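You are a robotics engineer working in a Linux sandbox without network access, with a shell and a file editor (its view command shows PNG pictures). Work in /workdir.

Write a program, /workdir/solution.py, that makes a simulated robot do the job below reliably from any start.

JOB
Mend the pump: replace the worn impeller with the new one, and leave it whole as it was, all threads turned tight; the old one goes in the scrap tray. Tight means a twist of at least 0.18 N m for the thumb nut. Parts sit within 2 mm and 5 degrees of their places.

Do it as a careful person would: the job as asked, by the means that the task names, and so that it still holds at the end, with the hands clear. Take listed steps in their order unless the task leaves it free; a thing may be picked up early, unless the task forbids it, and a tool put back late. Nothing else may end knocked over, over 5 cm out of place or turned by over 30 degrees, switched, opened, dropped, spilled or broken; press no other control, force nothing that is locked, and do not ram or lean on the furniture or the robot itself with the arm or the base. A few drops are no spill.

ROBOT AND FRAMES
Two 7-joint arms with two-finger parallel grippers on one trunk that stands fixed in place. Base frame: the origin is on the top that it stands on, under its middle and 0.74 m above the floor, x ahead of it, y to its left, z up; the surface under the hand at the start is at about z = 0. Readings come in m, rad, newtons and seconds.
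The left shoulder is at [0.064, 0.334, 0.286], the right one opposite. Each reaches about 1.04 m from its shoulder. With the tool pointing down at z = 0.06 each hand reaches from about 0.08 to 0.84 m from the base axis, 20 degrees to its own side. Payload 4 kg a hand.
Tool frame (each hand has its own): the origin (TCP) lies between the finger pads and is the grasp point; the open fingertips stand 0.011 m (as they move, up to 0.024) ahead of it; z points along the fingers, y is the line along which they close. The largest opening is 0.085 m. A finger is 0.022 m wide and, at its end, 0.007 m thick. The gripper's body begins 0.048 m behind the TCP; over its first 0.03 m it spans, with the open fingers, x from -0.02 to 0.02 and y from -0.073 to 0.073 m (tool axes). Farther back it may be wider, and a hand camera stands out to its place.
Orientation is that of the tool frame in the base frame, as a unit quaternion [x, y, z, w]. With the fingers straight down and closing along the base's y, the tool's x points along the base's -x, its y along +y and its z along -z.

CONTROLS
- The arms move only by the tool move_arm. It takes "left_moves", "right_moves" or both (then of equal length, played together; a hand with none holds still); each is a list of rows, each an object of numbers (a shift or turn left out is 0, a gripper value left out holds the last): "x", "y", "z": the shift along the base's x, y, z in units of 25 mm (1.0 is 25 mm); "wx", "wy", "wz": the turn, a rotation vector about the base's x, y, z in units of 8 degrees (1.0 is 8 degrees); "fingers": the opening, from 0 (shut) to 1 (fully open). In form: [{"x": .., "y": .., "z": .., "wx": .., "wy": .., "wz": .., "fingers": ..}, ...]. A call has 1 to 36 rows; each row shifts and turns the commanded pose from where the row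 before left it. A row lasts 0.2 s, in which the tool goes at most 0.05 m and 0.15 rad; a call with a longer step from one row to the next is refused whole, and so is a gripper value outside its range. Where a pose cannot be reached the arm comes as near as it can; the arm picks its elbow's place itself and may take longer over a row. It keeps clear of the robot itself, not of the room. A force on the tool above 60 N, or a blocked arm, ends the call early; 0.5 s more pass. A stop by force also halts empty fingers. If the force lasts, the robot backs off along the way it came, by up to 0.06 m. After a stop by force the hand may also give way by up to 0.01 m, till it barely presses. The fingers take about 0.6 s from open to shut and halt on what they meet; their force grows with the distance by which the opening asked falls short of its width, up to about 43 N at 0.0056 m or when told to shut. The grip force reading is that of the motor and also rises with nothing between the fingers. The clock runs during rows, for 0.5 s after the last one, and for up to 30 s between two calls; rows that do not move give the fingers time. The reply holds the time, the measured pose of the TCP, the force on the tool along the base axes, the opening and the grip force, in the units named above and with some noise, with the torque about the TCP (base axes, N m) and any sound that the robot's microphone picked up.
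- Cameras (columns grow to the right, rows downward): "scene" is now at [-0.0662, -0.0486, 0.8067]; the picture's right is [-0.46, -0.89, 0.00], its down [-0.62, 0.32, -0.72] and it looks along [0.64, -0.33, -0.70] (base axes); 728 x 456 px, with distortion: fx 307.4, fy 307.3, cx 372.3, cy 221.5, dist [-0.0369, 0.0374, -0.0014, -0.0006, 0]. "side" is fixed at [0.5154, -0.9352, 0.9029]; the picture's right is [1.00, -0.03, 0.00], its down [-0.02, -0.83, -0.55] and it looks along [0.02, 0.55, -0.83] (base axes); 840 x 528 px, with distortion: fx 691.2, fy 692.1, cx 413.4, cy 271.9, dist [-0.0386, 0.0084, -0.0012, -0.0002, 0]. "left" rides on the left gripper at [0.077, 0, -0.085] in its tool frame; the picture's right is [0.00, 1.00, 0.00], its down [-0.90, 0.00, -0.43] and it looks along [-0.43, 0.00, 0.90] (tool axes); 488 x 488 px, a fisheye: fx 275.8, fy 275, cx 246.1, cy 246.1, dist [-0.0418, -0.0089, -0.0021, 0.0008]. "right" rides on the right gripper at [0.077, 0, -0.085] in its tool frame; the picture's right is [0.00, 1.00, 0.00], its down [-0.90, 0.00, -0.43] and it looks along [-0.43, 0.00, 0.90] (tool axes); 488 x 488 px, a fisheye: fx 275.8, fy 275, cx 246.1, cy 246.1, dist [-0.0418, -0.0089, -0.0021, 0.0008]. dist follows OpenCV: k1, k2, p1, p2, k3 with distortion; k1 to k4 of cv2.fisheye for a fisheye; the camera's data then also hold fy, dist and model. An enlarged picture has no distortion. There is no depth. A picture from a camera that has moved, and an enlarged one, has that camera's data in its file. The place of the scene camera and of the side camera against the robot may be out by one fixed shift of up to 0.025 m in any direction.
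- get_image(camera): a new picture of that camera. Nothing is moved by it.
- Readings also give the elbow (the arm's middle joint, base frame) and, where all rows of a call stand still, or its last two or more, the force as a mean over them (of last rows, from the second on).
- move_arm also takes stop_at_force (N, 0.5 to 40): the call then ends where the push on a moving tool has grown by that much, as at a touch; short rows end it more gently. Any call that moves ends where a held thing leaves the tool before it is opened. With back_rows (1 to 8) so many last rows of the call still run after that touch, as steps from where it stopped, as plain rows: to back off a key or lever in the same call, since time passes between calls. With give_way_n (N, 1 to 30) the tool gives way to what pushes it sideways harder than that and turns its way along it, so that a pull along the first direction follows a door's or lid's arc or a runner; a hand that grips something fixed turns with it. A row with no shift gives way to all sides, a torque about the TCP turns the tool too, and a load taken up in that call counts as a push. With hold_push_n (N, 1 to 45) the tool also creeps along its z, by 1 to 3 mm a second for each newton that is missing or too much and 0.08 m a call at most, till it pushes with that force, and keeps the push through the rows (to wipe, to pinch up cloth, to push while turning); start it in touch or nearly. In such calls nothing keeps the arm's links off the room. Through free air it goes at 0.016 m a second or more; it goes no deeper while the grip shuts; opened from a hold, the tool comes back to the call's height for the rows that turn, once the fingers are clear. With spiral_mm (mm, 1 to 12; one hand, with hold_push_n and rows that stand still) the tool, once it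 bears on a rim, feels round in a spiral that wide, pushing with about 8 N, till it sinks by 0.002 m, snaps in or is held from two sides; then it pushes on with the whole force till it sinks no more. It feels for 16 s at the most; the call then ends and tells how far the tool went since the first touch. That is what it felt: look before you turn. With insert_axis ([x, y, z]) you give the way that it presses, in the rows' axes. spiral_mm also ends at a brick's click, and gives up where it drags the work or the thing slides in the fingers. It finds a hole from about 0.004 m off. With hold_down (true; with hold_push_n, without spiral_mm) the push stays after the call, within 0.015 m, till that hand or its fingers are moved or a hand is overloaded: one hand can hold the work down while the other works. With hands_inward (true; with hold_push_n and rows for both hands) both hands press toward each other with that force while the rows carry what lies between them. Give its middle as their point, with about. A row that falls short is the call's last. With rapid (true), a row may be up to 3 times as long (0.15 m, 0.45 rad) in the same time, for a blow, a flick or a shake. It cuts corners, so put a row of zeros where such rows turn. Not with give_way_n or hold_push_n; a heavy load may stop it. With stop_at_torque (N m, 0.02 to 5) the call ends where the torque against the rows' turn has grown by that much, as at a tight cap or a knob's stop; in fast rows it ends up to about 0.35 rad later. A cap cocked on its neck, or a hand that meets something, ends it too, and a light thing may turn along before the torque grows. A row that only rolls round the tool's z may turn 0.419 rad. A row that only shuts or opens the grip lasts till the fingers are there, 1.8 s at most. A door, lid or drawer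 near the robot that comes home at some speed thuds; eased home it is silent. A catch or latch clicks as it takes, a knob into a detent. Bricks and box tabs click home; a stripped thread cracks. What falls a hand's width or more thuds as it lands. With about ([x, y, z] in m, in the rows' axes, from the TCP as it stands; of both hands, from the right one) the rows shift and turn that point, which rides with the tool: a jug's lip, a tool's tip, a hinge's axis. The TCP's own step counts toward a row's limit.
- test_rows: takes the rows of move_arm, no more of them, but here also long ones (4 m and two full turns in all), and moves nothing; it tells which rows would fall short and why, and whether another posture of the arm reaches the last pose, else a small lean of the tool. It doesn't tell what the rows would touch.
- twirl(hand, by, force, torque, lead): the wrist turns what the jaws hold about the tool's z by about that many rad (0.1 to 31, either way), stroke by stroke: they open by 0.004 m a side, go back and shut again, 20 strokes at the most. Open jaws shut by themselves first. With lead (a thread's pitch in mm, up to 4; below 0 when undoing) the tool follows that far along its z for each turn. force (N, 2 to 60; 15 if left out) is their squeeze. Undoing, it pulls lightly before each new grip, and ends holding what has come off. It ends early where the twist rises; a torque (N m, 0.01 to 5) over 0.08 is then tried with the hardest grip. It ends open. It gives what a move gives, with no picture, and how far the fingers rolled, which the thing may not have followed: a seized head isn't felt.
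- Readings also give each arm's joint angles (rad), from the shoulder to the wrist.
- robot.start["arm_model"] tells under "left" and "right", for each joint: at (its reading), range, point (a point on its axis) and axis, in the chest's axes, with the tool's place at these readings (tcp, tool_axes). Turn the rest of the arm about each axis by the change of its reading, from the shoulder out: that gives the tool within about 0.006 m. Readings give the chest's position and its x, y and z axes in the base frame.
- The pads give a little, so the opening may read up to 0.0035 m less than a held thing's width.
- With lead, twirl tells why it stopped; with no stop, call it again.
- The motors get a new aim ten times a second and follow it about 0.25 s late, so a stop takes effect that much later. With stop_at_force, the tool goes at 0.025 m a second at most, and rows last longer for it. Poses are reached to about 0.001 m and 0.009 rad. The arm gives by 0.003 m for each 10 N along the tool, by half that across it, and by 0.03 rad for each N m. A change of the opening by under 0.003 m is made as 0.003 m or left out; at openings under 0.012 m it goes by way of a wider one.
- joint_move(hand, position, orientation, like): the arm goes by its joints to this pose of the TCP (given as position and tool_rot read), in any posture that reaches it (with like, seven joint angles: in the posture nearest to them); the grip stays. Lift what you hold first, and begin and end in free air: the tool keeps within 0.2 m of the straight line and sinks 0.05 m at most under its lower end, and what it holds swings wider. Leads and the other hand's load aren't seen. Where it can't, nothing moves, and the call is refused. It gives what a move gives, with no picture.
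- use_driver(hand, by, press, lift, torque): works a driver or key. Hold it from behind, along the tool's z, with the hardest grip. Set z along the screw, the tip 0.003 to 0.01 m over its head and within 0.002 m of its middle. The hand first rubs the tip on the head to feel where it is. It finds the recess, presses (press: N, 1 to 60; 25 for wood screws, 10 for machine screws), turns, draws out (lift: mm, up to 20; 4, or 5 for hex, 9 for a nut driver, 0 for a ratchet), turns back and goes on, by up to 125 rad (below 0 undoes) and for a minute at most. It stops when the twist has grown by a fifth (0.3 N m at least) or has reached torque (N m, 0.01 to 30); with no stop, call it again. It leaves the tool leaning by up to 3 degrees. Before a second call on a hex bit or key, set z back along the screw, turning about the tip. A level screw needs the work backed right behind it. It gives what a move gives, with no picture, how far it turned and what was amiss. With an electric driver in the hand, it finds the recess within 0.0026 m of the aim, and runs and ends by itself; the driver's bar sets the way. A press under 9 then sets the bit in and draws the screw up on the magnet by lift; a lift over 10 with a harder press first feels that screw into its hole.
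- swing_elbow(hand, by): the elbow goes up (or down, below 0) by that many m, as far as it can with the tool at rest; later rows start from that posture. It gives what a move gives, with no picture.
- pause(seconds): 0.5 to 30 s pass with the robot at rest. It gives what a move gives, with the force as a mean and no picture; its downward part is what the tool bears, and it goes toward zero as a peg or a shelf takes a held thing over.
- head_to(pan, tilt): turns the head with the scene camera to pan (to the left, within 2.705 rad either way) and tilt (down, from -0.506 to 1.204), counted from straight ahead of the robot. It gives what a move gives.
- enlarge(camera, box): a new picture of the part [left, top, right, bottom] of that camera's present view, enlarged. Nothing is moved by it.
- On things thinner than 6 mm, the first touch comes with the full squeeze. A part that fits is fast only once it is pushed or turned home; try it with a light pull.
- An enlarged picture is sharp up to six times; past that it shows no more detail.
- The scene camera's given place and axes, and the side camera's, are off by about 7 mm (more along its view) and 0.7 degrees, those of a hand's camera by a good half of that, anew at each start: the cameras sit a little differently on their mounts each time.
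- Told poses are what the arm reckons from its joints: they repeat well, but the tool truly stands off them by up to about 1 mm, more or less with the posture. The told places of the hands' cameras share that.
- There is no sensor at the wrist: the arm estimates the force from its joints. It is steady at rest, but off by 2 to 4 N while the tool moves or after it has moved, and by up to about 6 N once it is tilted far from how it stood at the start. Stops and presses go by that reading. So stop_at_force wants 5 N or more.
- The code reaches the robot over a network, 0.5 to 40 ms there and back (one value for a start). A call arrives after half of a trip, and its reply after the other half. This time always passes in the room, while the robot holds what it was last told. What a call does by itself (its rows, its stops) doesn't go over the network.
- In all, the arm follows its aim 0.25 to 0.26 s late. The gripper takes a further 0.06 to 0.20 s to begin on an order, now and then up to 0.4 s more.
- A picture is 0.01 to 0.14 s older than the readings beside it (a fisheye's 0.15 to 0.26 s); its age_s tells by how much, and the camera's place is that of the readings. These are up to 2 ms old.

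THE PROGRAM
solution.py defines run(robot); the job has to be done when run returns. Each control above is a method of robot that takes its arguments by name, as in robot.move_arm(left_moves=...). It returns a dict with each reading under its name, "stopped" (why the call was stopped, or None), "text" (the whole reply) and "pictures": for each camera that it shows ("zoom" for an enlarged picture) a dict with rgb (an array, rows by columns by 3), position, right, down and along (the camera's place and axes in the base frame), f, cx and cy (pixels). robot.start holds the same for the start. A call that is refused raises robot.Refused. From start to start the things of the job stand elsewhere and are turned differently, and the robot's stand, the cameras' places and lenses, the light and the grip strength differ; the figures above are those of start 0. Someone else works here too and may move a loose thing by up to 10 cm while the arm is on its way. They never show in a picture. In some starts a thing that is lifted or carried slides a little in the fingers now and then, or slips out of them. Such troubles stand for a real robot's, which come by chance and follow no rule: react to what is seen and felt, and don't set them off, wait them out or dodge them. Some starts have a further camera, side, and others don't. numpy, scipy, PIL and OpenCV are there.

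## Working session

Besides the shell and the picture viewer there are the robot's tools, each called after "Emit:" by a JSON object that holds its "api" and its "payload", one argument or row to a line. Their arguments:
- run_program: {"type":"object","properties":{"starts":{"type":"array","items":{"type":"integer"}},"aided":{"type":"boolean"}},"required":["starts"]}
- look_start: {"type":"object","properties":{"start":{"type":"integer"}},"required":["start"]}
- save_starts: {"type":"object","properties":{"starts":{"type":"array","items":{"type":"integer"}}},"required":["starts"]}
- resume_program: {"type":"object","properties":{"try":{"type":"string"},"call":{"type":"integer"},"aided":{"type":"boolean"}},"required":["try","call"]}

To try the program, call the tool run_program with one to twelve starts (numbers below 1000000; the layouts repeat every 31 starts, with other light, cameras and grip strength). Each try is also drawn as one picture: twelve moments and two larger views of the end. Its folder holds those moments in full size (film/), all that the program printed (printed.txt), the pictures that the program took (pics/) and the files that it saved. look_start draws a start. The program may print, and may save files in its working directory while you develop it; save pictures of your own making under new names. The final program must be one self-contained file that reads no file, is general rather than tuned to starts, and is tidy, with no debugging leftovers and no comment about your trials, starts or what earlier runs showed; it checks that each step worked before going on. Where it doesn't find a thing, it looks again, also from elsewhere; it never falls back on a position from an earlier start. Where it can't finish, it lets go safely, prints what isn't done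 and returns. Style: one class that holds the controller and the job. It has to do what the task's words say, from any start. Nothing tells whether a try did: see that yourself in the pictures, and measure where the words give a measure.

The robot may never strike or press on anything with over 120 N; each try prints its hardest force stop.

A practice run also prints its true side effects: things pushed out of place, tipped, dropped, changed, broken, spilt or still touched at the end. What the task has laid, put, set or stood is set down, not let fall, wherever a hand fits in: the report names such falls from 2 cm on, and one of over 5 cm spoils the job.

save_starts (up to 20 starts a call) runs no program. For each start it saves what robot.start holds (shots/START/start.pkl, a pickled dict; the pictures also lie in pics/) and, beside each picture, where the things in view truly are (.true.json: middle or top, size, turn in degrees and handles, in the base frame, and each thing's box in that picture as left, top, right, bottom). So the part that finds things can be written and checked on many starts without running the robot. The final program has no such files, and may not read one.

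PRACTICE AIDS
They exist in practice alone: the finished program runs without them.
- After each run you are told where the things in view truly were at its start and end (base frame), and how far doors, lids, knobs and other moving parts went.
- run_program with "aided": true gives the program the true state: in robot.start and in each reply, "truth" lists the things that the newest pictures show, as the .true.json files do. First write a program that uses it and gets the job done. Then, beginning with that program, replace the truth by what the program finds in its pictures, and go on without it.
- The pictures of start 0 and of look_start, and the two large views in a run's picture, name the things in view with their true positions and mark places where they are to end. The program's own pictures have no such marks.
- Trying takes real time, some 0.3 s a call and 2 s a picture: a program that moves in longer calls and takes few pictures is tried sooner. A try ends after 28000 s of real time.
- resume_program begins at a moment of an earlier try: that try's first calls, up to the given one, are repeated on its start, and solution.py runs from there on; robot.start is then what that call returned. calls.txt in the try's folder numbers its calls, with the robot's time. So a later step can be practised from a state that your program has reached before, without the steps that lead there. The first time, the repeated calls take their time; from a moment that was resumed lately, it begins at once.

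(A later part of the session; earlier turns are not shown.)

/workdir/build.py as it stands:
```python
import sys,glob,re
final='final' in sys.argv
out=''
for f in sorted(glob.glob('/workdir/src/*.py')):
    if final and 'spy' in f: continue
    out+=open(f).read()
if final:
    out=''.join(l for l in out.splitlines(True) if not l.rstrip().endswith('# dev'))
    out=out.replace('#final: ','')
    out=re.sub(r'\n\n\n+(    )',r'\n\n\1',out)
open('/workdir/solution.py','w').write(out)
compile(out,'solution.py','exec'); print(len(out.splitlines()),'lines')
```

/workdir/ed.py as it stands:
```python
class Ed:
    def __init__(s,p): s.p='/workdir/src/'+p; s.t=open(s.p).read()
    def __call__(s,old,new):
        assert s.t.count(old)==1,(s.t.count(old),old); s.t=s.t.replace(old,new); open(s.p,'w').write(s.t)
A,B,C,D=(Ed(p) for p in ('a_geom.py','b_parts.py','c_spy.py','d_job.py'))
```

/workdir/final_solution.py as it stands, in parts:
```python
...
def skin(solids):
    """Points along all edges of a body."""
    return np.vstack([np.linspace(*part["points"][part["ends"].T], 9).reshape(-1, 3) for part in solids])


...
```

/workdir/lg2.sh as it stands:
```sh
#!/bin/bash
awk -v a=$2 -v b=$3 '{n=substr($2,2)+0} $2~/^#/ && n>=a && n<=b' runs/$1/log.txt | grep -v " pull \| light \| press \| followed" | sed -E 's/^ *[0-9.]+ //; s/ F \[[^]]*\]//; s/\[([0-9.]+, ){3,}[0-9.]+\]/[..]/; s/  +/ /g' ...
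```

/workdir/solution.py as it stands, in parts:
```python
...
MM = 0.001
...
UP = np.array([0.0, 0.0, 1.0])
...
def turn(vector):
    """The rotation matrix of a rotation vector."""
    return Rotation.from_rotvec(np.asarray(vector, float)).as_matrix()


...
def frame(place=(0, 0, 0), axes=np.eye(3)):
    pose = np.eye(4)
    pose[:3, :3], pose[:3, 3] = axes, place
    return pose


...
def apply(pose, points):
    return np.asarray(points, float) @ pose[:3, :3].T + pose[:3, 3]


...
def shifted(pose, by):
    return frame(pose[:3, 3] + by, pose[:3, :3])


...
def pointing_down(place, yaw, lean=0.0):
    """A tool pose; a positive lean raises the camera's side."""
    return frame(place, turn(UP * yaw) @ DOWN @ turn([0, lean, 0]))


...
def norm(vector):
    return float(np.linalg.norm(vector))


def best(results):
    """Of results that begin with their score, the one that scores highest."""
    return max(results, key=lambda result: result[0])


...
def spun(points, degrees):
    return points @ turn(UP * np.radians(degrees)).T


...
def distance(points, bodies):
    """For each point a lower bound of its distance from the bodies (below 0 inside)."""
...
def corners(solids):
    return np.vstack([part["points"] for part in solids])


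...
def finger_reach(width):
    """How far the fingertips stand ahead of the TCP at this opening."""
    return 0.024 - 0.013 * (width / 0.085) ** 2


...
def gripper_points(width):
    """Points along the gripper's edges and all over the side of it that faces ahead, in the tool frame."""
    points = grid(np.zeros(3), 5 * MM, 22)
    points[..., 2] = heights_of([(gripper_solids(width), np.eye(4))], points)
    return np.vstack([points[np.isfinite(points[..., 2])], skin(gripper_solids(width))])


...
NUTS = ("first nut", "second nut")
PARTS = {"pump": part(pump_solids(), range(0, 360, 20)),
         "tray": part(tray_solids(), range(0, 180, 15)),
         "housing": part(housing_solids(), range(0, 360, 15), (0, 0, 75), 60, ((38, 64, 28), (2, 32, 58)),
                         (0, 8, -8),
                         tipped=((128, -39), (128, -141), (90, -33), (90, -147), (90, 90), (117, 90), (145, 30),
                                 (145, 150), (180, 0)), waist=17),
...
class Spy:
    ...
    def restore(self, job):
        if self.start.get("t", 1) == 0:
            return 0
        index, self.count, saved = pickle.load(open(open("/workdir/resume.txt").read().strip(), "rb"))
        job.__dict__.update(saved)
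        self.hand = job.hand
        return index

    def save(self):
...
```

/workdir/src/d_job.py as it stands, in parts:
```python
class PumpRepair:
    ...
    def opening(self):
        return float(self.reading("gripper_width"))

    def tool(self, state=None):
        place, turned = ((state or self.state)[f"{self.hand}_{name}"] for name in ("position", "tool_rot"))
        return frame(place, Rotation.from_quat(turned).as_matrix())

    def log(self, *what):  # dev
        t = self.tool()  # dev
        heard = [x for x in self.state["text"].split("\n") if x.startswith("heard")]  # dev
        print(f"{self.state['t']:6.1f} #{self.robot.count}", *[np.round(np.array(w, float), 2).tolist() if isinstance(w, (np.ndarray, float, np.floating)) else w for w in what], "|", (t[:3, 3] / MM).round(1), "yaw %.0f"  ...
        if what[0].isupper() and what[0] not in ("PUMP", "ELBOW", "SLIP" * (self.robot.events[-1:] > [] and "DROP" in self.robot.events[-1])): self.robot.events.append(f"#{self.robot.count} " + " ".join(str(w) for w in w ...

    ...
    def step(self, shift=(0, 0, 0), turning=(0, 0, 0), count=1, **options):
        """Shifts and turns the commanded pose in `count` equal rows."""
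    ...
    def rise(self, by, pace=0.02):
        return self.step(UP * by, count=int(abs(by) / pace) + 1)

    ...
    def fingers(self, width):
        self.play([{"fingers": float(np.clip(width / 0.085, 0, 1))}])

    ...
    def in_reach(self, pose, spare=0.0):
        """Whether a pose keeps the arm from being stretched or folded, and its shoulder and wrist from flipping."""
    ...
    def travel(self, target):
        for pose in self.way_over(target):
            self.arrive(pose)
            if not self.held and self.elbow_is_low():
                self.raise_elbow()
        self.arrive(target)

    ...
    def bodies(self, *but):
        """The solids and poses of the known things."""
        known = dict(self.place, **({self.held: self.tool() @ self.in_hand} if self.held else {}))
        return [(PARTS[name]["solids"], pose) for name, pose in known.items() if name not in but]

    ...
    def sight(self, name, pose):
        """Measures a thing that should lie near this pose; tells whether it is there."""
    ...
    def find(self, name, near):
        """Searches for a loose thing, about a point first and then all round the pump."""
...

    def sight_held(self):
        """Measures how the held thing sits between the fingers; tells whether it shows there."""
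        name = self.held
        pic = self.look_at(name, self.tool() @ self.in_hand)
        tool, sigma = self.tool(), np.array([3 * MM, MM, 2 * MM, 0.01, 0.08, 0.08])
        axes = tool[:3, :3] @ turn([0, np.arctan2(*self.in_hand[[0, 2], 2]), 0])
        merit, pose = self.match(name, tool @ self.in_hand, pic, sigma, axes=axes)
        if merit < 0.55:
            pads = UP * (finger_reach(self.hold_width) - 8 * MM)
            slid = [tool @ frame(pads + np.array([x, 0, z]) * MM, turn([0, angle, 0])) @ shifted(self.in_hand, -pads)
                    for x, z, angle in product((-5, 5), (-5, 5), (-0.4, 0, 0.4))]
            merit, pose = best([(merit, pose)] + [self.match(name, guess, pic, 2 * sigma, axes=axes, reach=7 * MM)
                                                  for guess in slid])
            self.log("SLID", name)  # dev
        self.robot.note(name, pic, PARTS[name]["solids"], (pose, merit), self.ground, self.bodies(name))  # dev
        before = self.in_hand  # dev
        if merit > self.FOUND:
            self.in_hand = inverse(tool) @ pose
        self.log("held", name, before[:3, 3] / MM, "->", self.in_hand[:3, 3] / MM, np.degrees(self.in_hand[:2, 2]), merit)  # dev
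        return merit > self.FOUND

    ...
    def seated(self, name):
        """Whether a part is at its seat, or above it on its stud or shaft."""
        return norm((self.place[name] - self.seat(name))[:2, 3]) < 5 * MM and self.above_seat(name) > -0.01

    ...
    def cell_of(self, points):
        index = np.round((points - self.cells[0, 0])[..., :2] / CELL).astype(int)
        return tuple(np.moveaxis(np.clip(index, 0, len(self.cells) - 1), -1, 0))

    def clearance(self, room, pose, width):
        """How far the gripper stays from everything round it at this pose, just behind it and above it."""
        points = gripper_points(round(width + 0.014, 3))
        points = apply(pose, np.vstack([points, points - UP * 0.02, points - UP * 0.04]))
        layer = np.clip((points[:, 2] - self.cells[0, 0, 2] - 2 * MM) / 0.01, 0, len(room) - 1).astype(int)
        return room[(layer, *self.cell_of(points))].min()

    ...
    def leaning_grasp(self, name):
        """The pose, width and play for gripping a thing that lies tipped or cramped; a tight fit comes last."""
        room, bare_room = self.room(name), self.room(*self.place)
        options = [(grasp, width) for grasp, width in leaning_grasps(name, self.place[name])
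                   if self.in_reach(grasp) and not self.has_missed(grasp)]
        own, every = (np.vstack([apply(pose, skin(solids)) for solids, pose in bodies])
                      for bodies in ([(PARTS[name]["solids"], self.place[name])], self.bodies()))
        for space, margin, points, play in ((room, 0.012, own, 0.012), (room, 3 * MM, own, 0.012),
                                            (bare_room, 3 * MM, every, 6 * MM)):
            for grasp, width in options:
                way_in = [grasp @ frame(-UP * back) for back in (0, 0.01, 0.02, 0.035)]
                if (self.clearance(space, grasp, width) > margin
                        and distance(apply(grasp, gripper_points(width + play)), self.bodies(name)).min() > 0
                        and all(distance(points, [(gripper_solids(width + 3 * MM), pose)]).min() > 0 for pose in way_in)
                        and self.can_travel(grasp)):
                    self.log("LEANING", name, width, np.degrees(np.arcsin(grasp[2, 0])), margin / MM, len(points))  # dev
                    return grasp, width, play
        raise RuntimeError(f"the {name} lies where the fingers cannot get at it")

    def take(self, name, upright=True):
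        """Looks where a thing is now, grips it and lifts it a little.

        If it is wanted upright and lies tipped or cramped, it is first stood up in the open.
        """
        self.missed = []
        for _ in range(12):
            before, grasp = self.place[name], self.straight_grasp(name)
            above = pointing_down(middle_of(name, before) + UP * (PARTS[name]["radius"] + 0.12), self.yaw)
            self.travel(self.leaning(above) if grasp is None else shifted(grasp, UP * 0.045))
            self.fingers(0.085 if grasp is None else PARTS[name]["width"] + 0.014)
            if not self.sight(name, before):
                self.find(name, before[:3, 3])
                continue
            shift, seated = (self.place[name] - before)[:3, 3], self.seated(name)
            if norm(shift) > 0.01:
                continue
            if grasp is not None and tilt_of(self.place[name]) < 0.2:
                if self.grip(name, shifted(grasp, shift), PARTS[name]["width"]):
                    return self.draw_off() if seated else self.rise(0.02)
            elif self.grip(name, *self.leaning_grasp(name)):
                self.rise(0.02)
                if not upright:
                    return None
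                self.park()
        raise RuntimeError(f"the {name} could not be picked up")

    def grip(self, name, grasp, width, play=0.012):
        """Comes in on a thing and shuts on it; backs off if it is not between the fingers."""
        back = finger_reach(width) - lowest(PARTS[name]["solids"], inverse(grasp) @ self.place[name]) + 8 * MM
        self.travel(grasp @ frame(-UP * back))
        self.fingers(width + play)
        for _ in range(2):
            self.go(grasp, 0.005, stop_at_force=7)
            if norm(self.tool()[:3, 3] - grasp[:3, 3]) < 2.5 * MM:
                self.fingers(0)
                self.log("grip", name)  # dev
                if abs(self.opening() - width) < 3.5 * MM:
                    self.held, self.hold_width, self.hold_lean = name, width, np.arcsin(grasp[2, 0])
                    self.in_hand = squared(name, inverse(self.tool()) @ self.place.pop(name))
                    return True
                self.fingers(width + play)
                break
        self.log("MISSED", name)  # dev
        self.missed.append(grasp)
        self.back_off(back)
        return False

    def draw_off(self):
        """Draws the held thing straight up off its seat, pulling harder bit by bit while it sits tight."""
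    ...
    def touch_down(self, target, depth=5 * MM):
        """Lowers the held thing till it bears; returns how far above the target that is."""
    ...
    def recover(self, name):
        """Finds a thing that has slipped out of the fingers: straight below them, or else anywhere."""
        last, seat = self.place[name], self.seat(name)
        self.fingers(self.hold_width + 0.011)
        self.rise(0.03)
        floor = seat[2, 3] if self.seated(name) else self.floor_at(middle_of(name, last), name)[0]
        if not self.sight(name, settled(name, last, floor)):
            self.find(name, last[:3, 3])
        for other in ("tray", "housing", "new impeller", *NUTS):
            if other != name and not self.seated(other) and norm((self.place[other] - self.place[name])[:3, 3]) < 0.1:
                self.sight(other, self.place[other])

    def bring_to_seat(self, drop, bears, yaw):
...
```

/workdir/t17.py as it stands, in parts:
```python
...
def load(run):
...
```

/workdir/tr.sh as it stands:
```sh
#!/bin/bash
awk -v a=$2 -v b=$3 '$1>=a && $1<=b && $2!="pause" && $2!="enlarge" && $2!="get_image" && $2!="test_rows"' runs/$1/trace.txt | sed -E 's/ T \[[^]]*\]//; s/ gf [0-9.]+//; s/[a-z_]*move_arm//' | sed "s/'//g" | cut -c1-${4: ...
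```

```bash
cd /workdir && python3 - <<'E'
from ed import *
D('''        """How far the gripper stays from everything round it at this pose, just behind it and above it."""
        points = gripper_points(round(width + 0.014, 3))
''','''        """How far the gripper, open or shut on this width, stays from everything at this pose and just behind it."""
        points = np.vstack([gripper_points(round(width + play, 3)) for play in (0, 0.014)])
''')
D('''                if abs(self.opening() - width) < 3.5 * MM:''','''                if -3.5 * MM < self.opening() - width < 1.5 * MM:''')
D('''        """Comes in on a thing and shuts on it; backs off if it is not between the fingers."""''','''        """Comes in on a thing and shuts on it; backs off unless just that thing is between the fingers."""''')
D('''        """The pose, width and play for gripping a thing that lies tipped or cramped; a tight fit comes last."""''',
  '''        """The pose, width and play for gripping a thing that lies tipped or cramped, a tight fit last; or None."""''')
D('''                    return grasp, width, play
        raise RuntimeError(f"the {name} lies where the fingers cannot get at it")
''','''                    return grasp, width, play
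        return None

    def drag_clear(self, name):
        """Sets the shut fingertips on top of a thing that cannot be gripped and draws it toward the open."""
        points = apply(self.place[name], corners(PARTS[name]["solids"]))
        top = points[points[:, 2] > points[:, 2].max() - MM].mean(0)
        room = self.room(name)[int((points[:, 2].min() - self.cells[0, 0, 2]) / 0.01 + 0.9)]
        way = max((spun(np.array([0.016, 0, 0]), angle) for angle in range(0, 360, 15)),
                  key=lambda way: np.minimum(room[self.cell_of(points + way)], 0.03).mean())
        poses = [pointing_down(top + UP * finger_reach(0), self.yaw + self.winding * angle)
                 for angle in np.radians(sorted(range(-45, 315, 15), key=abs))]
        gap, pose = best((min(distance(apply(pose, gripper_points(0.0)), self.bodies(name)).min(), 4 * MM,
                              self.clearance(self.room(*self.place), pose, 0.0)), pose) for pose in poses)
        self.log("DRAG", name, way / MM, gap / MM, top / MM)  # dev
        if gap <= 0 or not self.in_reach(pose):
            raise RuntimeError(f"the {name} lies where the fingers cannot get at it")
        self.fingers(0)
        self.travel(shifted(pose, UP * 0.02))
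        self.touch_down(pose)
        self.rise(-1.5 * MM)
        self.log("on top")  # dev
        self.step(way, count=8, stop_at_force=10)
        self.log("dragged")  # dev
        self.rise(0.02, 0.005)
''')
D('''        If it is wanted upright and lies tipped or cramped, it is first stood up in the open.
''','''        If it is wanted upright and lies tipped or cramped, it is first stood up in the open.
''')
D('''        self.missed = []
        for _ in range(12):''','''        self.missed = []
        for _ in range(16):''')
D('''                    return self.draw_off() if seated else self.rise(0.02)
            elif self.grip(name, *self.leaning_grasp(name)):
                self.rise(0.02)''','''                    return self.draw_off() if seated else self.rise(0.02)
                continue
            self.sight_neighbours(name)
            leaning = self.leaning_grasp(name)
            if leaning is None:
                self.drag_clear(name)
            elif self.grip(name, *leaning):
                self.rise(0.02)''')
D('''            self.find(name, last[:3, 3])
        for other in ("tray", "housing", "new impeller", *NUTS):
            if other != name and not self.seated(other) and norm((self.place[other] - self.place[name])[:3, 3]) < 0.1:
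                self.sight(other, self.place[other])
''','''            self.find(name, last[:3, 3])
        self.sight_neighbours(name)
''')
D('''    def sight_held(self):''','''    def sight_neighbours(self, name):
        """Measures the loose things round this one anew, since they may have been pushed."""
        for other, pose in list(self.place.items()):
            if other != name and not self.seated(other) and norm((pose - self.place[name])[:3, 3]) < 0.11:
                self.sight(other, pose)

    def sight_held(self):''')
C('''        self.hand = job.hand
''','''        self.hand = job.hand
        job.state = self.r.pause(seconds=0.5); job.aim = job.tool()
''')
E
grep -n "def seated" -A4 src/d_job.py; python3 build.py; python3 - <<'E'
import pickle,sys
sys.path.insert(0,'/workdir')
from solution import *
i,c,s=pickle.load(open('runs/045_start8009/state7.pkl','rb'))
print(i,c,{k:v[:3,3].round(3).tolist() for k,v in s['place'].items()})
s['place']['second nut']=frame([0.578,-0.602,0.013],turn([0,np.pi/2,0]))
pickle.dump((i,c,s),open('/tmp/s8009.pkl','wb'))
open('/workdir/resume.txt','w').write('/tmp/s8009.pkl')
E
```

```text
356:    def seated(self, name):
357-        """Whether a part is at its seat, or above it on its stud or shaft."""
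358-        return norm((self.place[name] - self.seat(name))[:2, 3]) < 5 * MM and self.above_seat(name) > -0.01
359-
360-    def in_tray(self, name):
1742 lines
7 479 {'pump': [0.523, -0.453, 0.0], 'tray': [0.663, -0.625, -0.0], 'second nut': [0.456, -0.318, 0.0], 'worn impeller': [0.641, -0.615, 0.003], 'new impeller': [0.523, -0.453, 0.079], 'housing': [0.523, -0.453, 0.075], 'first nut': [0.478, -0.427, 0.109]}
```

Emit:
{"api": "resume_program", "payload": {
  "try": "044_start8009",
  "call": 467,
  "aided": true
}}

```text
start 8009: the program ran to its end; ended at 927 s after 202 calls; force stops 0; side effects: none; picture: runs/046_start8009/film.png
truly, at the start (base frame, m): pump gasket middle [0.523, -0.453, 0.074], turned -45.0 degrees; pump housing middle [0.534, -0.442, 0.107], turned -45.0 degrees; new impeller middle [0.381, -0.293, 0.013], turned 89.0 degrees; thumb nut middle [0.478, -0.427, 0.116], turned -45.0 degrees; thumb nut middle [0.549, -0.498, 0.116], turned -45.0 degrees; scrap tray top [0.662, -0.626, 0.004], turned -39.0 degrees; pump leaflet middle [0.68, -0.246, 0.133], turned -50.0 degrees
truly, at the end (base frame, m): pump gasket middle [0.522, -0.454, 0.074], turned -45.0 degrees; pump housing middle [0.534, -0.443, 0.107], turned -45.0 degrees; new impeller middle [0.523, -0.453, 0.093], turned 89.0 degrees; thumb nut middle [0.478, -0.427, 0.116], turned -97.0 degrees; thumb nut middle [0.549, -0.498, 0.116], turned -90.0 degrees; worn impeller middle [0.646, -0.617, 0.017], turned -59.0 degrees; scrap tray top [0.666, -0.624, 0.004], turned -39.0 degrees; scrap tray middle [0.666, -0.624, 0.013], turned -39.0 degrees; pump leaflet middle [0.68, -0.246, 0.133], turned -50.0 degrees
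#488 DRAG second nut; #510 LEANING second nut; #528 SLID second nut
```

```bash
cd /workdir && ./lg2.sh 046_start8009 479 560 190 | grep -v "light\|pull" | head -40; ls runs/046_start8009/*.jpg | head -14
```

```text
#480 grasp second nut 0 0.0 | [ 578.4 -601.2 144.9] yaw 45 w 85.1 j7 -1.408 el [ 0.4 -0.36 0.54] 
#484 sight second nut [[142.2 -58.3 12.9] tilt 89.8 yaw 109.1] 0.95 [..] | [ 584.5 -601.9 146.6] yaw 45 w 85.1 j7 -1.428 el [ 0.4 -0.36 0.53] 
#486 sight tray [[220.7 -24.6 -0.7] tilt 0.1 yaw -174.5] 0.65 [..] | [ 584.5 -601.9 146.6] yaw 45 w 85.1 j7 -1.428 el [ 0.4 -0.36 0.53] 
#488 sight worn impeller [[201.3 -33.2 2.6] tilt 0.4 yaw -14.8] 0.89 [0.89] | [ 584.5 -601.9 146.6] yaw 45 w 85.1 j7 -1.428 el [ 0.4 -0.36 0.53] 
#488 DRAG second nut [-13.86, 8.0, 0.0] 4.0 [578.91, -602.52, 25.14] | [ 584.5 -601.9 146.6] yaw 45 w 85.1 j7 -1.428 el [ 0.4 -0.36 0.53] 
#491 touch [0.29, -0.38, -0.34] | [ 579.2 -602.9 48.8] yaw 45 w 0.0 j7 -1.36 el [ 0.42 -0.37 0.49] stopped in row 13 (right hand): the force on the tool changed by as much as
#492 on top | [ 579.4 -603. 48.7] yaw 45 w 0.0 j7 -1.36 el [ 0.42 -0.37 0.49] 
#493 dragged | [ 566.9 -594.2 48.7] yaw 45 w 0.0 j7 -1.333 el [ 0.42 -0.36 0.5 ] 
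#494 grasp second nut 11 8.79 | [ 565.1 -594.4 67.1] yaw 45 w 0.0 j7 -1.346 el [ 0.41 -0.36 0.51] 
#500 sight second nut [[130.9 -60.3 12.8] tilt 89.8 yaw 99.1] 0.95 [..] | [ 578.2 -599.7 145.3] yaw 45 w 84.8 j7 -1.419 el [ 0.39 -0.36 0.54] 
#500 grasp second nut 11 16.79 | [ 578.2 -599.7 145.3] yaw 45 w 84.8 j7 -1.419 el [ 0.39 -0.36 0.54] 
#504 sight second nut [[131.2 -60.3 12.7] tilt 89.8 yaw 69.1] 0.96 [..] | [ 568.9 -593.5 144.9] yaw 45 w 84.8 j7 -1.405 el [ 0.39 -0.35 0.55] 
#506 sight tray [[220.9 -24.4 -0.8] tilt 0.1 yaw -174.4] 0.69 [..] | [ 568.9 -593.5 144.9] yaw 45 w 84.8 j7 -1.405 el [ 0.39 -0.35 0.55] 
#508 sight worn impeller [[201.3 -33.1 2.7] tilt 0.5 yaw -14.8] 0.87 [0.87] | [ 568.9 -593.5 144.9] yaw 45 w 84.8 j7 -1.405 el [ 0.39 -0.35 0.55] 
#509 test [-124.39, 36.0] every row is in reach | [ 568.9 -593.5 144.9] yaw 45 w 84.8 j7 -1.405 el [ 0.39 -0.35 0.55] 
#510 LEANING second nut 0.03 36.0 3.0 1944 | [ 568.9 -593.5 144.9] yaw 45 w 84.8 j7 -1.405 el [ 0.39 -0.35 0.55] 
#514 ELBOW | [ 554.9 -615. 194.2] yaw -124 w 84.8 j7 1.878 el [ 0.22 -0.59 0.57] 
#519 grip second nut | [ 562.7 -604.1 29.6] yaw -124 w 25.3 j7 2.039 el [ 0.26 -0.64 0.49] 
#521 test [-164.87, -36.0] every row is in reach | [ 562.5 -604. 49.7] yaw -124 w 25.3 j7 2.019 el [ 0.26 -0.63 0.5 ] 
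#528 SLID second nut | [ 526.3 -601.6 115.5] yaw -165 w 25.3 j7 0.855 el [ 0.45 -0.39 0.44] 
#528 held second nut [5.41, 0.0, 24.78] -> [5.57, 0.41, 24.65] [-46.48, -0.18] 0.49 | [ 526.3 -601.6 115.5] yaw -165 w 25.3 j7 0.855 el [ 0.45 -0.39 0.44] 
#530 under 101 0 | [ 526.3 -601.6 115.6] yaw -165 w 25.3 j7 0.855 el [ 0.45 -0.39 0.44] 
#532 touch [-0.85, -0.31, -0.03] | [ 525.7 -601.9 25.7] yaw -165 w 25.3 j7 0.803 el [ 0.46 -0.39 0.39] stopped in row 13 (right hand): the force on the tool changed by as much as
#536 sight second nut [[ 103.1 -110.2 -0.1] tilt 0.1 yaw 58.5] 0.94 [0.94] | [ 551.7 -595.3 61.6] yaw -165 w 35.8 j7 0.78 el [ 0.46 -0.4 0.39] 
#536 grasp second nut 0 36.79 | [ 551.7 -595.3 61.6] yaw -165 w 35.8 j7 0.78 el [ 0.46 -0.4 0.39] 
#543 sight second nut [[ 103.1 -110.4 -0.1] tilt 0.0 yaw 58.5] 0.94 [0.94] | [ 518.2 -603.9 69.7] yaw 45 w 39.0 j7 -1.115 el [ 0.42 -0.33 0.5 ] 
#547 grip second nut | [ 518.2 -604. 24.5] yaw 45 w 25.3 j7 -1.084 el [ 0.43 -0.34 0.48] 
#553 seat [[ 50.2 -13.9 109. ] tilt 0.0 yaw 0.0] 0.73 | [ 549.5 -497.8 173.4] yaw 45 w 25.3 j7 -1.389 el [ 0.37 -0.25 0.56] 
#555 held second nut [0.11, 0.0, 24.58] -> [-0.15, 0.05, 24.73] [0.23, 0.13] 0.91 | [ 549.5 -497.8 173.4] yaw 45 w 25.3 j7 -1.389 el [ 0.37 -0.25 0.56] 
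#559 before [0.28, 0.23, 11.62] [-0.72, -0.36] | [ 549. -498.3 151.4] yaw 45 w 25.3 j7 -1.361 el [ 0.38 -0.25 0.55] 
#560 touch [-0.22, 1.03, -0.38] | [ 548.5 -497.5 139.4] yaw 45 w 25.3 j7 -1.351 el [ 0.38 -0.25 0.54] stopped in row 8 (right hand): the force on the tool changed by as much as 
runs/046_start8009/f0484.jpg
runs/046_start8009/f0486.jpg
runs/046_start8009/f0488.jpg
runs/046_start8009/f0500.jpg
runs/046_start8009/f0504.jpg
runs/046_start8009/f0506.jpg
runs/046_start8009/f0508.jpg
runs/046_start8009/f0528.jpg
runs/046_start8009/f0536.jpg
runs/046_start8009/f0543.jpg
runs/046_start8009/f0553.jpg
runs/046_start8009/f0555.jpg
runs/046_start8009/f0641.jpg
runs/046_start8009/f0650.jpg
```

```bash
cd /workdir && cp -r src src_v5 && python3 - <<'E'
from ed import *
C('''        hits = np.flatnonzero(''','''        if self.config.get("awkward"): return self.awkward(job, key) if job.tool()[2, 3] > 0.172 else None
        hits = np.flatnonzero(''')
C('''    def note(self''','''    def awkward(self, job, key):
        self.drops -= 1
        job.aim = job.tool()
        room, r, kind = job.room(), self.rng, PARTS[job.held]
        for _ in range(400):
            base, half = [("tray", (.0595, .0445)), ("tray", (.0595, .0445)), ("pump", (.085, .055))][r.integers(3)]
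            out = r.choice([1, 1, -1]) * (kind["radius"] + r.uniform(-.003, .004))
            p = np.array(half) * r.uniform(-.9, .9, 2); a = r.integers(2); p[a] = r.choice([-1, 1]) * (half[a] + out - .003 * (out < 0))
            spot = apply(job.place[base], [*p, 0])
            pose = pointing_down(spot + UP * (.03 + kind["grip"]), job.yaw + job.winding * r.uniform(-.5, 2))
            if job.in_reach(pose) and job.clearance(room, pose, job.hold_width) > .008 and distance(apply(pose @ job.in_hand, skin(kind["solids"])), job.bodies(job.held)).min() > .002: break
        job.travel(pose)
        self.r.move_arm(**{key: [{"fingers": (job.hold_width + 0.01) / 0.085}, {}]})
        self.r.move_arm(**{key: [{"z": .8}] * 2})
        s = self.r.move_arm(**{key: [{"fingers": 0}]})
        self.count += 2
        job.log("DROP", job.held + " " + base + (" in" if out < 0 else " out"))
        return dict(s, stopped="the held thing left the tool")

    def note(self''')
E
echo '{"per_step":1,"rate":0.0,"awkward":1,"parts":["nut","impeller"]}' > drops.json; python3 build.py
```

```text
1762 lines
```

Emit:
{"api": "run_program", "payload": {
  "starts": [1,2,5,7,14,19,22,28],
  "aided": true
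}}

```text
start 1: the program ran to its end; ended at 1169 s after 864 calls; force stops 0; side effects: none; picture: runs/047_start1/film.png
truly, at the start (base frame, m): pump gasket middle [0.523, -0.453, 0.074], turned -45.0 degrees; pump housing middle [0.534, -0.442, 0.107], turned -45.0 degrees; new impeller middle [0.363, -0.352, 0.013], turned -104.0 degrees; thumb nut middle [0.478, -0.427, 0.116], turned -45.0 degrees; thumb nut middle [0.549, -0.498, 0.116], turned -45.0 degrees; scrap tray top [0.656, -0.584, 0.004], turned -77.0 degrees; pump leaflet middle [0.641, -0.218, 0.133], turned -49.0 degrees
truly, at the end (base frame, m): pump gasket middle [0.522, -0.453, 0.074], turned -45.0 degrees; pump housing middle [0.534, -0.442, 0.107], turned -45.0 degrees; new impeller middle [0.523, -0.453, 0.093], turned -37.0 degrees; thumb nut middle [0.478, -0.427, 0.116], turned -17.0 degrees; thumb nut middle [0.549, -0.498, 0.116], turned -180.0 degrees; worn impeller middle [0.645, -0.565, 0.017], turned 50.0 degrees; scrap tray top [0.656, -0.584, 0.004], turned -77.0 degrees; scrap tray middle [0.656, -0.584, 0.013], turned -77.0 degrees; pump leaflet middle [0.641, -0.218, 0.133], turned -49.0 degrees
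#127 DROP first nut pump out; #229 DROP second nut pump out; #292 DROP worn impeller tray out; #343 DROP new impeller pump out; #420 LEANING first nut; #428 MISSED first nut; #436 FIND first nut; #461 DROP first nut pump out; #487 LEANING first nut; #630 LEANING second nut; #649 DROP second nut pump out; #662 LEANING second nut; #696 LEANING second nut

start 2: the program ran to its end; ended at 657 s after 475 calls; force stops 0; side effects: none; picture: runs/047_start2/film.png
truly, at the start (base frame, m): pump gasket middle [0.524, 0.523, 0.074], turned 45.0 degrees; pump housing middle [0.512, 0.534, 0.107], turned 45.0 degrees; new impeller middle [0.412, 0.385, 0.013], turned -32.0 degrees; thumb nut middle [0.498, 0.478, 0.116], turned 45.0 degrees; thumb nut middle [0.568, 0.549, 0.116], turned 45.0 degrees; scrap tray top [0.652, 0.659, 0.004], turned 37.0 degrees; pump leaflet middle [0.288, 0.644, 0.133], turned 49.0 degrees; scrap tray middle [0.652, 0.659, 0.013], turned 37.0 degrees
truly, at the end (base frame, m): pump gasket middle [0.524, 0.523, 0.074], turned 45.0 degrees; pump housing middle [0.416, 0.278, 0.032], turned 78.0 degrees; new impeller middle [0.522, 0.346, 0.013], turned -66.0 degrees; thumb nut middle [0.532, 0.434, 0.007], turned 28.0 degrees; thumb nut middle [0.426, 0.477, 0.007], turned -23.0 degrees; worn impeller middle [0.628, 0.652, 0.017], turned 58.0 degrees; scrap tray top [0.652, 0.659, 0.004], turned 37.0 degrees; scrap tray middle [0.652, 0.659, 0.013], turned 37.0 degrees; pump leaflet middle [0.288, 0.644, 0.133], turned 49.0 degrees
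Stopped: the arm does not get where it has to go. Not done: fit the new impeller, put back the housing, screw on the first nut, screw on the second nut, tighten the first nut, tighten the second nut
#124 DROP first nut pump out; #232 DROP second nut pump out; #236 FIND second nut; #301 DROP worn impeller tray out; #349 DROP new impeller tray out; #371 LEANING new impeller; #379 MISSED new impeller; #393 LEANING new impeller; #426 LEANING new impeller; #450 SHORT; #452 SHORT; #453 HITCH the arm does not get where it has to go; #455 SHORT; #457 SHORT; #458 HITCH the arm does not get where it has to go; #460 SHORT; #462 SHORT; #463 HITCH the arm does not get where it has to go; #465 SHORT; #467 SHORT; #468 HITCH the arm does not get where it has to go; #470 SHORT; #472 SHORT; #473 HITCH the arm does not get where it has to go

start 5: the program ran to its end; ended at 558 s after 396 calls; force stops 0; side effects: none; picture: runs/047_start5/film.png
truly, at the start (base frame, m): pump gasket middle [0.558, -0.418, 0.074], turned -45.0 degrees; pump housing middle [0.569, -0.406, 0.107], turned -45.0 degrees; new impeller middle [0.426, -0.441, 0.013], turned -117.0 degrees; thumb nut middle [0.513, -0.392, 0.116], turned -45.0 degrees; thumb nut middle [0.584, -0.462, 0.116], turned -45.0 degrees; scrap tray top [0.67, -0.534, 0.004], turned 73.0 degrees; scrap tray middle [0.67, -0.534, 0.013], turned 73.0 degrees; pump leaflet middle [0.772, -0.328, 0.133], turned -48.0 degrees
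truly, at the end (base frame, m): pump gasket middle [0.558, -0.418, 0.074], turned -45.0 degrees; pump housing middle [0.398, -0.313, 0.032], turned -75.0 degrees; new impeller middle [0.453, -0.222, 0.013], turned 114.0 degrees; thumb nut middle [0.491, -0.305, 0.013], turned 64.0 degrees; thumb nut middle [0.518, -0.304, 0.007], turned -118.0 degrees; worn impeller middle [0.696, -0.504, 0.017], turned -28.0 degrees; scrap tray top [0.67, -0.533, 0.004], turned 73.0 degrees; pump leaflet middle [0.772, -0.328, 0.133], turned -48.0 degrees; scrap tray middle [0.67, -0.533, 0.013], turned 73.0 degrees
Stopped: the arm does not get where it has to go. Not done: fit the new impeller, put back the housing, screw on the first nut, screw on the second nut, tighten the first nut, tighten the second nut
#135 DROP first nut pump out; #235 DROP second nut pump out; #298 DROP worn impeller tray in; #324 DROP new impeller tray out; #345 LEANING new impeller; #371 SHORT; #373 SHORT; #374 HITCH the arm does not get where it has to go; #376 SHORT; #378 SHORT; #379 HITCH the arm does not get where it has to go; #381 SHORT; #383 SHORT; #384 HITCH the arm does not get where it has to go; #386 SHORT; #388 SHORT; #389 HITCH the arm does not get where it has to go; #391 SHORT; #393 SHORT; #394 HITCH the arm does not get where it has to go

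start 7: the program ran to its end; ended at 1322 s after 954 calls; force stops 0; side effects: none; picture: runs/047_start7/film.png
truly, at the start (base frame, m): pump gasket middle [0.558, -0.418, 0.074], turned -45.0 degrees; pump housing middle [0.569, -0.406, 0.107], turned -45.0 degrees; new impeller middle [0.459, -0.293, 0.013], turned 173.0 degrees; thumb nut middle [0.513, -0.392, 0.116], turned -45.0 degrees; thumb nut middle [0.584, -0.462, 0.116], turned -45.0 degrees; scrap tray top [0.65, -0.611, 0.004], turned -67.0 degrees; pump leaflet middle [0.667, -0.204, 0.133], turned -44.0 degrees
truly, at the end (base frame, m): pump gasket middle [0.558, -0.418, 0.074], turned -45.0 degrees; pump housing middle [0.57, -0.407, 0.107], turned -45.0 degrees; new impeller middle [0.558, -0.418, 0.093], turned 164.0 degrees; thumb nut middle [0.513, -0.392, 0.116], turned 178.0 degrees; thumb nut middle [0.584, -0.462, 0.116], turned -2.0 degrees; worn impeller middle [0.648, -0.657, 0.026], turned -99.0 degrees; scrap tray top [0.65, -0.611, 0.004], turned -67.0 degrees; scrap tray middle [0.65, -0.611, 0.013], turned -67.0 degrees; pump leaflet middle [0.667, -0.204, 0.133], turned -44.0 degrees
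#196 HITCH there is no room to set the first nut down; #212 DROP first nut pump out; #216 FIND first nut; #330 DROP second nut pump out; #394 DROP worn impeller tray in; #419 DROP new impeller tray in; #443 LEANING new impeller; #543 LEANING first nut; #557 SLIP first nut; #561 FIND first nut; #591 DROP first nut pump out; #595 FIND first nut; #612 LEANING first nut; #647 LEANING first nut; #800 DROP second nut pump out

start 14: the program ran to its end; ended at 1215 s after 847 calls; force stops 0; side effects: none; picture: runs/047_start14/film.png
truly, at the start (base frame, m): pump gasket middle [0.523, -0.453, 0.074], turned -45.0 degrees; pump housing middle [0.534, -0.442, 0.107], turned -45.0 degrees; new impeller middle [0.466, -0.276, 0.013], turned 162.0 degrees; thumb nut middle [0.478, -0.427, 0.116], turned -45.0 degrees; thumb nut middle [0.549, -0.498, 0.116], turned -45.0 degrees; scrap tray top [0.689, -0.562, 0.004], turned -72.0 degrees
truly, at the end (base frame, m): pump gasket middle [0.523, -0.453, 0.074], turned -45.0 degrees; pump housing middle [0.534, -0.441, 0.107], turned -45.0 degrees; new impeller middle [0.523, -0.453, 0.093], turned 171.0 degrees; thumb nut middle [0.478, -0.427, 0.116], turned -57.0 degrees; thumb nut middle [0.549, -0.498, 0.116], turned 91.0 degrees; worn impeller middle [0.693, -0.602, 0.026], turned -4.0 degrees; scrap tray top [0.689, -0.563, 0.004], turned -72.0 degrees; scrap tray middle [0.689, -0.563, 0.013], turned -72.0 degrees; pump leaflet middle [0.772, -0.343, 0.133], turned -51.0 degrees
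#135 DROP first nut pump out; #244 DROP second nut pump out; #248 FIND second nut; #308 DROP worn impeller tray in; #333 DROP new impeller tray in; #353 LEANING new impeller; #451 LEANING first nut; #470 DROP first nut tray out; #488 LEANING first nut; #626 LEANING second nut; #644 DROP second nut pump out; #656 DRAG second nut; #678 LEANING second nut

start 19: the program ran to its end; ended at 843 s after 609 calls; force stops 0; side effects: none; picture: runs/047_start19/film.png
truly, at the start (base frame, m): pump gasket middle [0.558, -0.418, 0.074], turned -45.0 degrees; pump housing middle [0.569, -0.406, 0.107], turned -45.0 degrees; new impeller middle [0.453, -0.474, 0.013], turned 72.0 degrees; thumb nut middle [0.513, -0.392, 0.116], turned -45.0 degrees; thumb nut middle [0.584, -0.462, 0.116], turned -45.0 degrees; scrap tray top [0.711, -0.548, 0.004], turned -25.0 degrees; pump leaflet middle [0.829, -0.296, 0.133], turned -42.0 degrees
truly, at the end (base frame, m): pump gasket middle [0.558, -0.418, 0.074], turned -45.0 degrees; pump housing middle [0.569, -0.407, 0.107], turned -45.0 degrees; new impeller middle [0.558, -0.418, 0.093], turned 15.0 degrees; thumb nut middle [0.455, -0.243, 0.007], turned -31.0 degrees; thumb nut middle [0.433, -0.354, 0.007], turned 15.0 degrees; worn impeller middle [0.688, -0.547, 0.017], turned 17.0 degrees; scrap tray top [0.711, -0.548, 0.004], turned -25.0 degrees; pump leaflet middle [0.829, -0.296, 0.133], turned -42.0 degrees
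Stopped: the arm does not get where it has to go. Not done: screw on the first nut, screw on the second nut, tighten the first nut, tighten the second nut
#127 DROP first nut pump out; #131 FIND first nut; #243 DROP second nut pump out; #247 FIND second nut; #313 DROP worn impeller tray out; #365 DROP new impeller pump out; #450 LEANING first nut; #458 MISSED first nut; #466 FIND first nut; #480 LEANING first nut; #499 DROP first nut pump out; #520 LEANING first nut; #558 LEANING first nut; #584 SHORT; #586 SHORT; #587 HITCH the arm does not get where it has to go; #589 SHORT; #591 SHORT; #592 HITCH the arm does not get where it has to go; #594 SHORT; #596 SHORT; #597 HITCH the arm does not get where it has to go; #599 SHORT; #601 SHORT; #602 HITCH the arm does not get where it has to go; #604 SHORT; #606 SHORT; #607 HITCH the arm does not get where it has to go

start 22: the program ran to its end; ended at 1733 s after 1084 calls; force stops 0; side effects: none; picture: runs/047_start22/film.png
truly, at the start (base frame, m): pump gasket middle [0.523, -0.453, 0.074], turned -45.0 degrees; pump housing middle [0.534, -0.442, 0.107], turned -45.0 degrees; new impeller middle [0.356, -0.464, 0.013], turned -15.0 degrees; thumb nut middle [0.478, -0.427, 0.116], turned -45.0 degrees; thumb nut middle [0.549, -0.498, 0.116], turned -45.0 degrees; scrap tray top [0.702, -0.608, 0.004], turned -24.0 degrees
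truly, at the end (base frame, m): pump gasket middle [0.523, -0.453, 0.074], turned -45.0 degrees; pump housing middle [0.534, -0.442, 0.107], turned -45.0 degrees; new impeller middle [0.523, -0.453, 0.093], turned 33.0 degrees; thumb nut middle [0.478, -0.427, 0.116], turned 118.0 degrees; thumb nut middle [0.549, -0.498, 0.116], turned 2.0 degrees; worn impeller middle [0.604, -0.595, 0.017], turned -73.0 degrees; scrap tray top [0.633, -0.592, 0.004], turned -33.0 degrees; scrap tray middle [0.633, -0.592, 0.013], turned -33.0 degrees; pump leaflet middle [0.768, -0.255, 0.133], turned -40.0 degrees
#135 DROP first nut pump out; #139 FIND first nut; #253 DROP second nut pump out; #257 FIND second nut; #320 DROP worn impeller tray out; #341 LEANING worn impeller; #383 DROP new impeller pump out; #413 NOT ON new impeller; #476 LEANING first nut; #493 DROP first nut tray in; #516 DRAG first nut; #542 DRAG first nut; #566 DRAG first nut; #588 DRAG first nut; #612 DRAG first nut; #636 DRAG first nut; #654 DRAG first nut; #678 LEANING first nut; #820 LEANING second nut; #838 DROP second nut pump out; #850 LEANING second nut; #886 LEANING second nut; #905 SLIP second nut; #909 FIND second nut; #934 SLIP second nut

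start 28: the program ran to its end; ended at 1340 s after 917 calls; force stops 0; side effects: none; picture: runs/047_start28/film.png
truly, at the start (base frame, m): pump gasket middle [0.487, -0.489, 0.074], turned -45.0 degrees; pump housing middle [0.499, -0.477, 0.107], turned -45.0 degrees; new impeller middle [0.626, -0.503, 0.013], turned -139.0 degrees; thumb nut middle [0.443, -0.462, 0.116], turned -45.0 degrees; thumb nut middle [0.513, -0.533, 0.116], turned -45.0 degrees; scrap tray top [0.557, -0.678, 0.004], turned -60.0 degrees; pump leaflet middle [0.658, -0.28, 0.133], turned -45.0 degrees; scrap tray middle [0.557, -0.678, 0.013], turned -60.0 degrees
truly, at the end (base frame, m): pump gasket middle [0.487, -0.489, 0.074], turned -45.0 degrees; pump housing middle [0.499, -0.478, 0.107], turned -45.0 degrees; new impeller middle [0.487, -0.489, 0.093], turned -131.0 degrees; thumb nut middle [0.443, -0.462, 0.116], turned 87.0 degrees; thumb nut middle [0.513, -0.533, 0.116], turned 137.0 degrees; worn impeller middle [0.54, -0.662, 0.017], turned 48.0 degrees; scrap tray top [0.557, -0.678, 0.004], turned -60.0 degrees; scrap tray middle [0.557, -0.678, 0.013], turned -60.0 degrees; pump leaflet middle [0.658, -0.28, 0.133], turned -45.0 degrees
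#135 DROP first nut pump out; #139 FIND first nut; #255 DROP second nut tray in; #259 FIND second nut; #322 DROP worn impeller tray out; #374 DROP new impeller tray out; #464 LEANING first nut; #480 DROP first nut pump out; #496 LEANING first nut; #529 LEANING first nut; #573 LEANING first nut; #716 LEANING second nut; #734 DROP second nut pump out; #747 LEANING second nut
```

```bash
cd /workdir; ./lg2.sh 047_start5 345 378 200; echo; ./tr.sh 047_start5 362 374 | cut -c1-260; echo; ./lg2.sh 047_start2 426 454 200 | tail -9;  echo; ./lg2.sh 047_start19 558 588 200 | tail -9
```

```text
#345 LEANING new impeller 0.01 18.0 12.0 1944 | [ 714.7 -466.5 160.2] yaw 45 w 85.1 j7 -1.857 el [ 0.44 -0.32 0.48] 
#349 ELBOW | [ 715.7 -466.7 177.4] yaw -109 w 85.1 j7 1.55 el [ 0.38 -0.48 0.51] 
#353 grip new impeller | [ 719.3 -458.4 44.8] yaw -109 w 14.0 j7 1.599 el [ 0.41 -0.49 0.46] 
#355 test [45.06, 54.0] every row is in reach | [ 719.5 -458.6 64.6] yaw -109 w 14.0 j7 1.59 el [ 0.4 -0.49 0.47] 
#362 held new impeller [-27.3, 0.0, 24.41] -> [-28.26, -0.48, 23.59] [54.1, -0.15] 0.81 | [ 459.9 -215.9 132.6] yaw 45 w 14.0 j7 -2.468 el [ 0.35 -0.07 0.44] 
#364 under 0 0 | [ 459.9 -216. 132.6] yaw 45 w 14.0 j7 -2.468 el [ 0.35 -0.07 0.44] 
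#366 touch [0.31, 0.69, -1.89] | [ 458.4 -216.1 40.6] yaw 45 w 14.0 j7 -2.52 el [ 0.37 -0.06 0.39] stopped in row 15 (right hand): the force on the tool changed by as much as
#370 sight new impeller [[-212.1 64.2 -1. ] tilt 0.2 yaw 159.2] 0.92 [0.92] | [ 484. -190.8 66.9] yaw 45 w 25.2 j7 -2.543 el [ 0.38 -0.07 0.37] 
#370 grasp new impeller 0 51.94 | [ 484. -190.8 66.9] yaw 45 w 25.2 j7 -2.543 el [ 0.38 -0.07 0.37] 
#371 SHORT [-0.06, 0.38, 37.45] [-0.0, 0.0, -0.01] | [ 484.3 -190.9 146. ] yaw 45 w 25.2 j7 -2.595 el [ 0.38 -0.1 0.44] 
#372 ELBOW | [ 484.4 -191. 145.8] yaw 45 w 25.2 j7 -2.635 el [ 0.38 -0.11 0.44] 
#373 SHORT [-0.56, 0.18, 31.85] [-0.0, 0.01, -0.01] | [ 484.8 -190.7 151.6] yaw 45 w 25.2 j7 -2.658 el [ 0.38 -0.11 0.45] 
#374 ELBOW | [ 484.8 -190.7 151.5] yaw 45 w 25.2 j7 -2.658 el [ 0.38 -0.11 0.45] 
#374 HITCH the arm does not get where it has to go | [ 484.8 -190.7 151.5] yaw 45 w 25.2 j7 -2.658 el [ 0.38 -0.11 0.45] 
#375 grasp new impeller 0 51.94 | [ 485.8 -189.5 158.2] yaw 45 w 25.2 j7 -2.653 el [ 0.38 -0.11 0.45] 
#376 SHORT [-1.2, -1.1, 22.86] [-0.01, 0.01, -0.01] | [ 486. -189.6 159.5] yaw 45 w 25.2 j7 -2.635 el [ 0.38 -0.11 0.45] 
#377 ELBOW | [ 485.9 -189.5 159.3] yaw 45 w 25.2 j7 -2.637 el [ 0.38 -0.11 0.45] 
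#378 SHORT [-0.8, -1.2, 20.86] [-0.01, 0.02, -0.01] | [ 485.6 -189.5 161.5] yaw 45 w 25.2 j7 -2.639 el [ 0.38 -0.11 0.46] 

365  4 {x: -0.01, y: -0.01, z: -0.7} t 529.5 [0.4581, -0.2168, 0.0616] F [0.8, -0.4, 3.6] w 0.014 q [0.74, 1.286, 0.698, 1.026, -0.199, 1.82, -2.506] [] 
366  16 {z: -0.08} t 532.9 [0.4584, -0.2161, 0.0406] F [-0.5, -0.3, 3.0] w 0.014 q [0.735, 1.321, 0.689, 1.014, -0.215, 1.799, -2.52] [] stopped in row 15 (right hand): the force on the tool changed by as much as was asked; the
367  1 {fingers: 0.29} t 533.8 [0.4584, -0.2162, 0.0405] F [-0.2, 0.3, 2.5] w 0.0252 q [0.735, 1.323, 0.689, 1.014, -0.215, 1.799, -2.52] [] 
368  3 {x: 0.34, y: 0.34, z: 0.35} t 534.9 [0.484, -0.1908, 0.0667] F [-0.4, -0.2, 2.2] w 0.0252 q [0.7, 1.347, 0.691, 0.805, -0.22, 1.965, -2.543] [] 
371  4 {z: 1.16} t 538.0 [0.4843, -0.1909, 0.146] F [0.1, -0.3, 1.9] w 0.0252 q [0.642, 1.192, 0.489, 0.806, -0.021, 2.049, -2.595] [] 
372 swing_elbow 0  t 539.0 [0.4844, -0.191, 0.1458] F [0.4, 0.4, 2.7] w 0.0252 q [0.614, 1.183, 0.403, 0.803, 0.031, 2.051, -2.635] [] 
373  2 {y: 0.01, z: 0.75, wx: -0.01, wy: 0.02, wz: -0.03} t 539.7 [0.4848, -0.1907, 0.1516] F [-0.3, -0.5, 1.5] w 0.0252 q [0.604, 1.169, 0.365, 0.803, 0.061, 2.054, -2.658] [] 
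374 swing_elbow 0  t 540.5 [0.4848, -0.1907, 0.1515] F [-0.3, -0.5, 1.6] w 0.0252 q [0.604, 1.171, 0.365, 0.801, 0.061, 2.054, -2.658] [] 

#445 touch [0.52, 0.67, -0.68] | [527.3 345.9 22.8] yaw 45 w 37.5 j7 2.215 el [0.41 0.57 0.29] stopped in row 14 (left hand): the force on the tool changed by as much as 
#449 sight new impeller [[-125.2 -123.7 -0.4] tilt 0.2 yaw -20.8] 0.96 [..] | [552.8 371.4 49.1] yaw 45 w 51.2 j7 2.292 el [0.42 0.54 0.29] 
#449 grasp new impeller 0 37.58 | [552.8 371.4 49.1] yaw 45 w 51.2 j7 2.292 el [0.42 0.54 0.29] 
#450 SHORT [-0.19, -0.5, 22.19] [-0.0, -0.0, -0.0] | [553.3 372. 161.2] yaw 44 w 51.2 j7 2.365 el [0.41 0.52 0.41] 
#451 ELBOW | [553.5 371.9 161.3] yaw 44 w 51.2 j7 2.407 el [0.41 0.52 0.42] 
#452 SHORT [-0.59, -1.0, 14.79] [-0.0, 0.0, -0.01] | [553.7 372.5 168.6] yaw 44 w 51.2 j7 2.395 el [0.41 0.52 0.42] 
#453 ELBOW | [553.7 372.4 168.3] yaw 44 w 51.2 j7 2.395 el [0.41 0.52 0.42] 
#453 HITCH the arm does not get where it has to go | [553.7 372.4 168.3] yaw 44 w 51.2 j7 2.395 el [0.41 0.52 0.42] 
#454 grasp new impeller 0 37.58 | [554.8 373.4 176.8] yaw 45 w 51.2 j7 2.41 el [0.41 0.51 0.43] 

#579 touch [-1.19, 0.11, -0.26] | [ 459. -239.7 23.4] yaw 45 w 25.4 j7 -2.681 el [ 0.4 -0.11 0.41] stopped in row 14 (right hand): the force on the tool changed by as much as
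#583 sight first nut [[-195.6 51.9 0.4] tilt 0.1 yaw 88.8] 0.93 [0.93] | [ 484.7 -213.6 49.8] yaw 45 w 37.1 j7 -2.691 el [ 0.4 -0.12 0.4 ] 
#583 grasp first nut 0 75.99 | [ 484.7 -213.6 49.8] yaw 45 w 37.1 j7 -2.691 el [ 0.4 -0.12 0.4 ] 
#584 SHORT [0.14, -0.55, 21.51] [-0.0, 0.0, -0.0] | [ 484.5 -213.3 178.2] yaw 45 w 37.1 j7 -2.567 el [ 0.38 -0.12 0.47] 
#585 ELBOW | [ 484.5 -213.4 177.7] yaw 45 w 37.1 j7 -2.567 el [ 0.38 -0.12 0.47] 
#586 SHORT [-1.36, -0.95, 16.61] [-0.0, 0.01, -0.01] | [ 486. -212.9 183.1] yaw 45 w 37.1 j7 -2.564 el [ 0.37 -0.12 0.47] 
#587 ELBOW | [ 485.9 -212.9 182.8] yaw 45 w 37.1 j7 -2.564 el [ 0.37 -0.12 0.47] 
#587 HITCH the arm does not get where it has to go | [ 485.9 -212.9 182.8] yaw 45 w 37.1 j7 -2.564 el [ 0.37 -0.12 0.47] 
#588 grasp first nut 0 75.99 | [ 485.9 -212.2 188.7] yaw 45 w 37.1 j7 -2.566 el [ 0.37 -0.12 0.47] 
```

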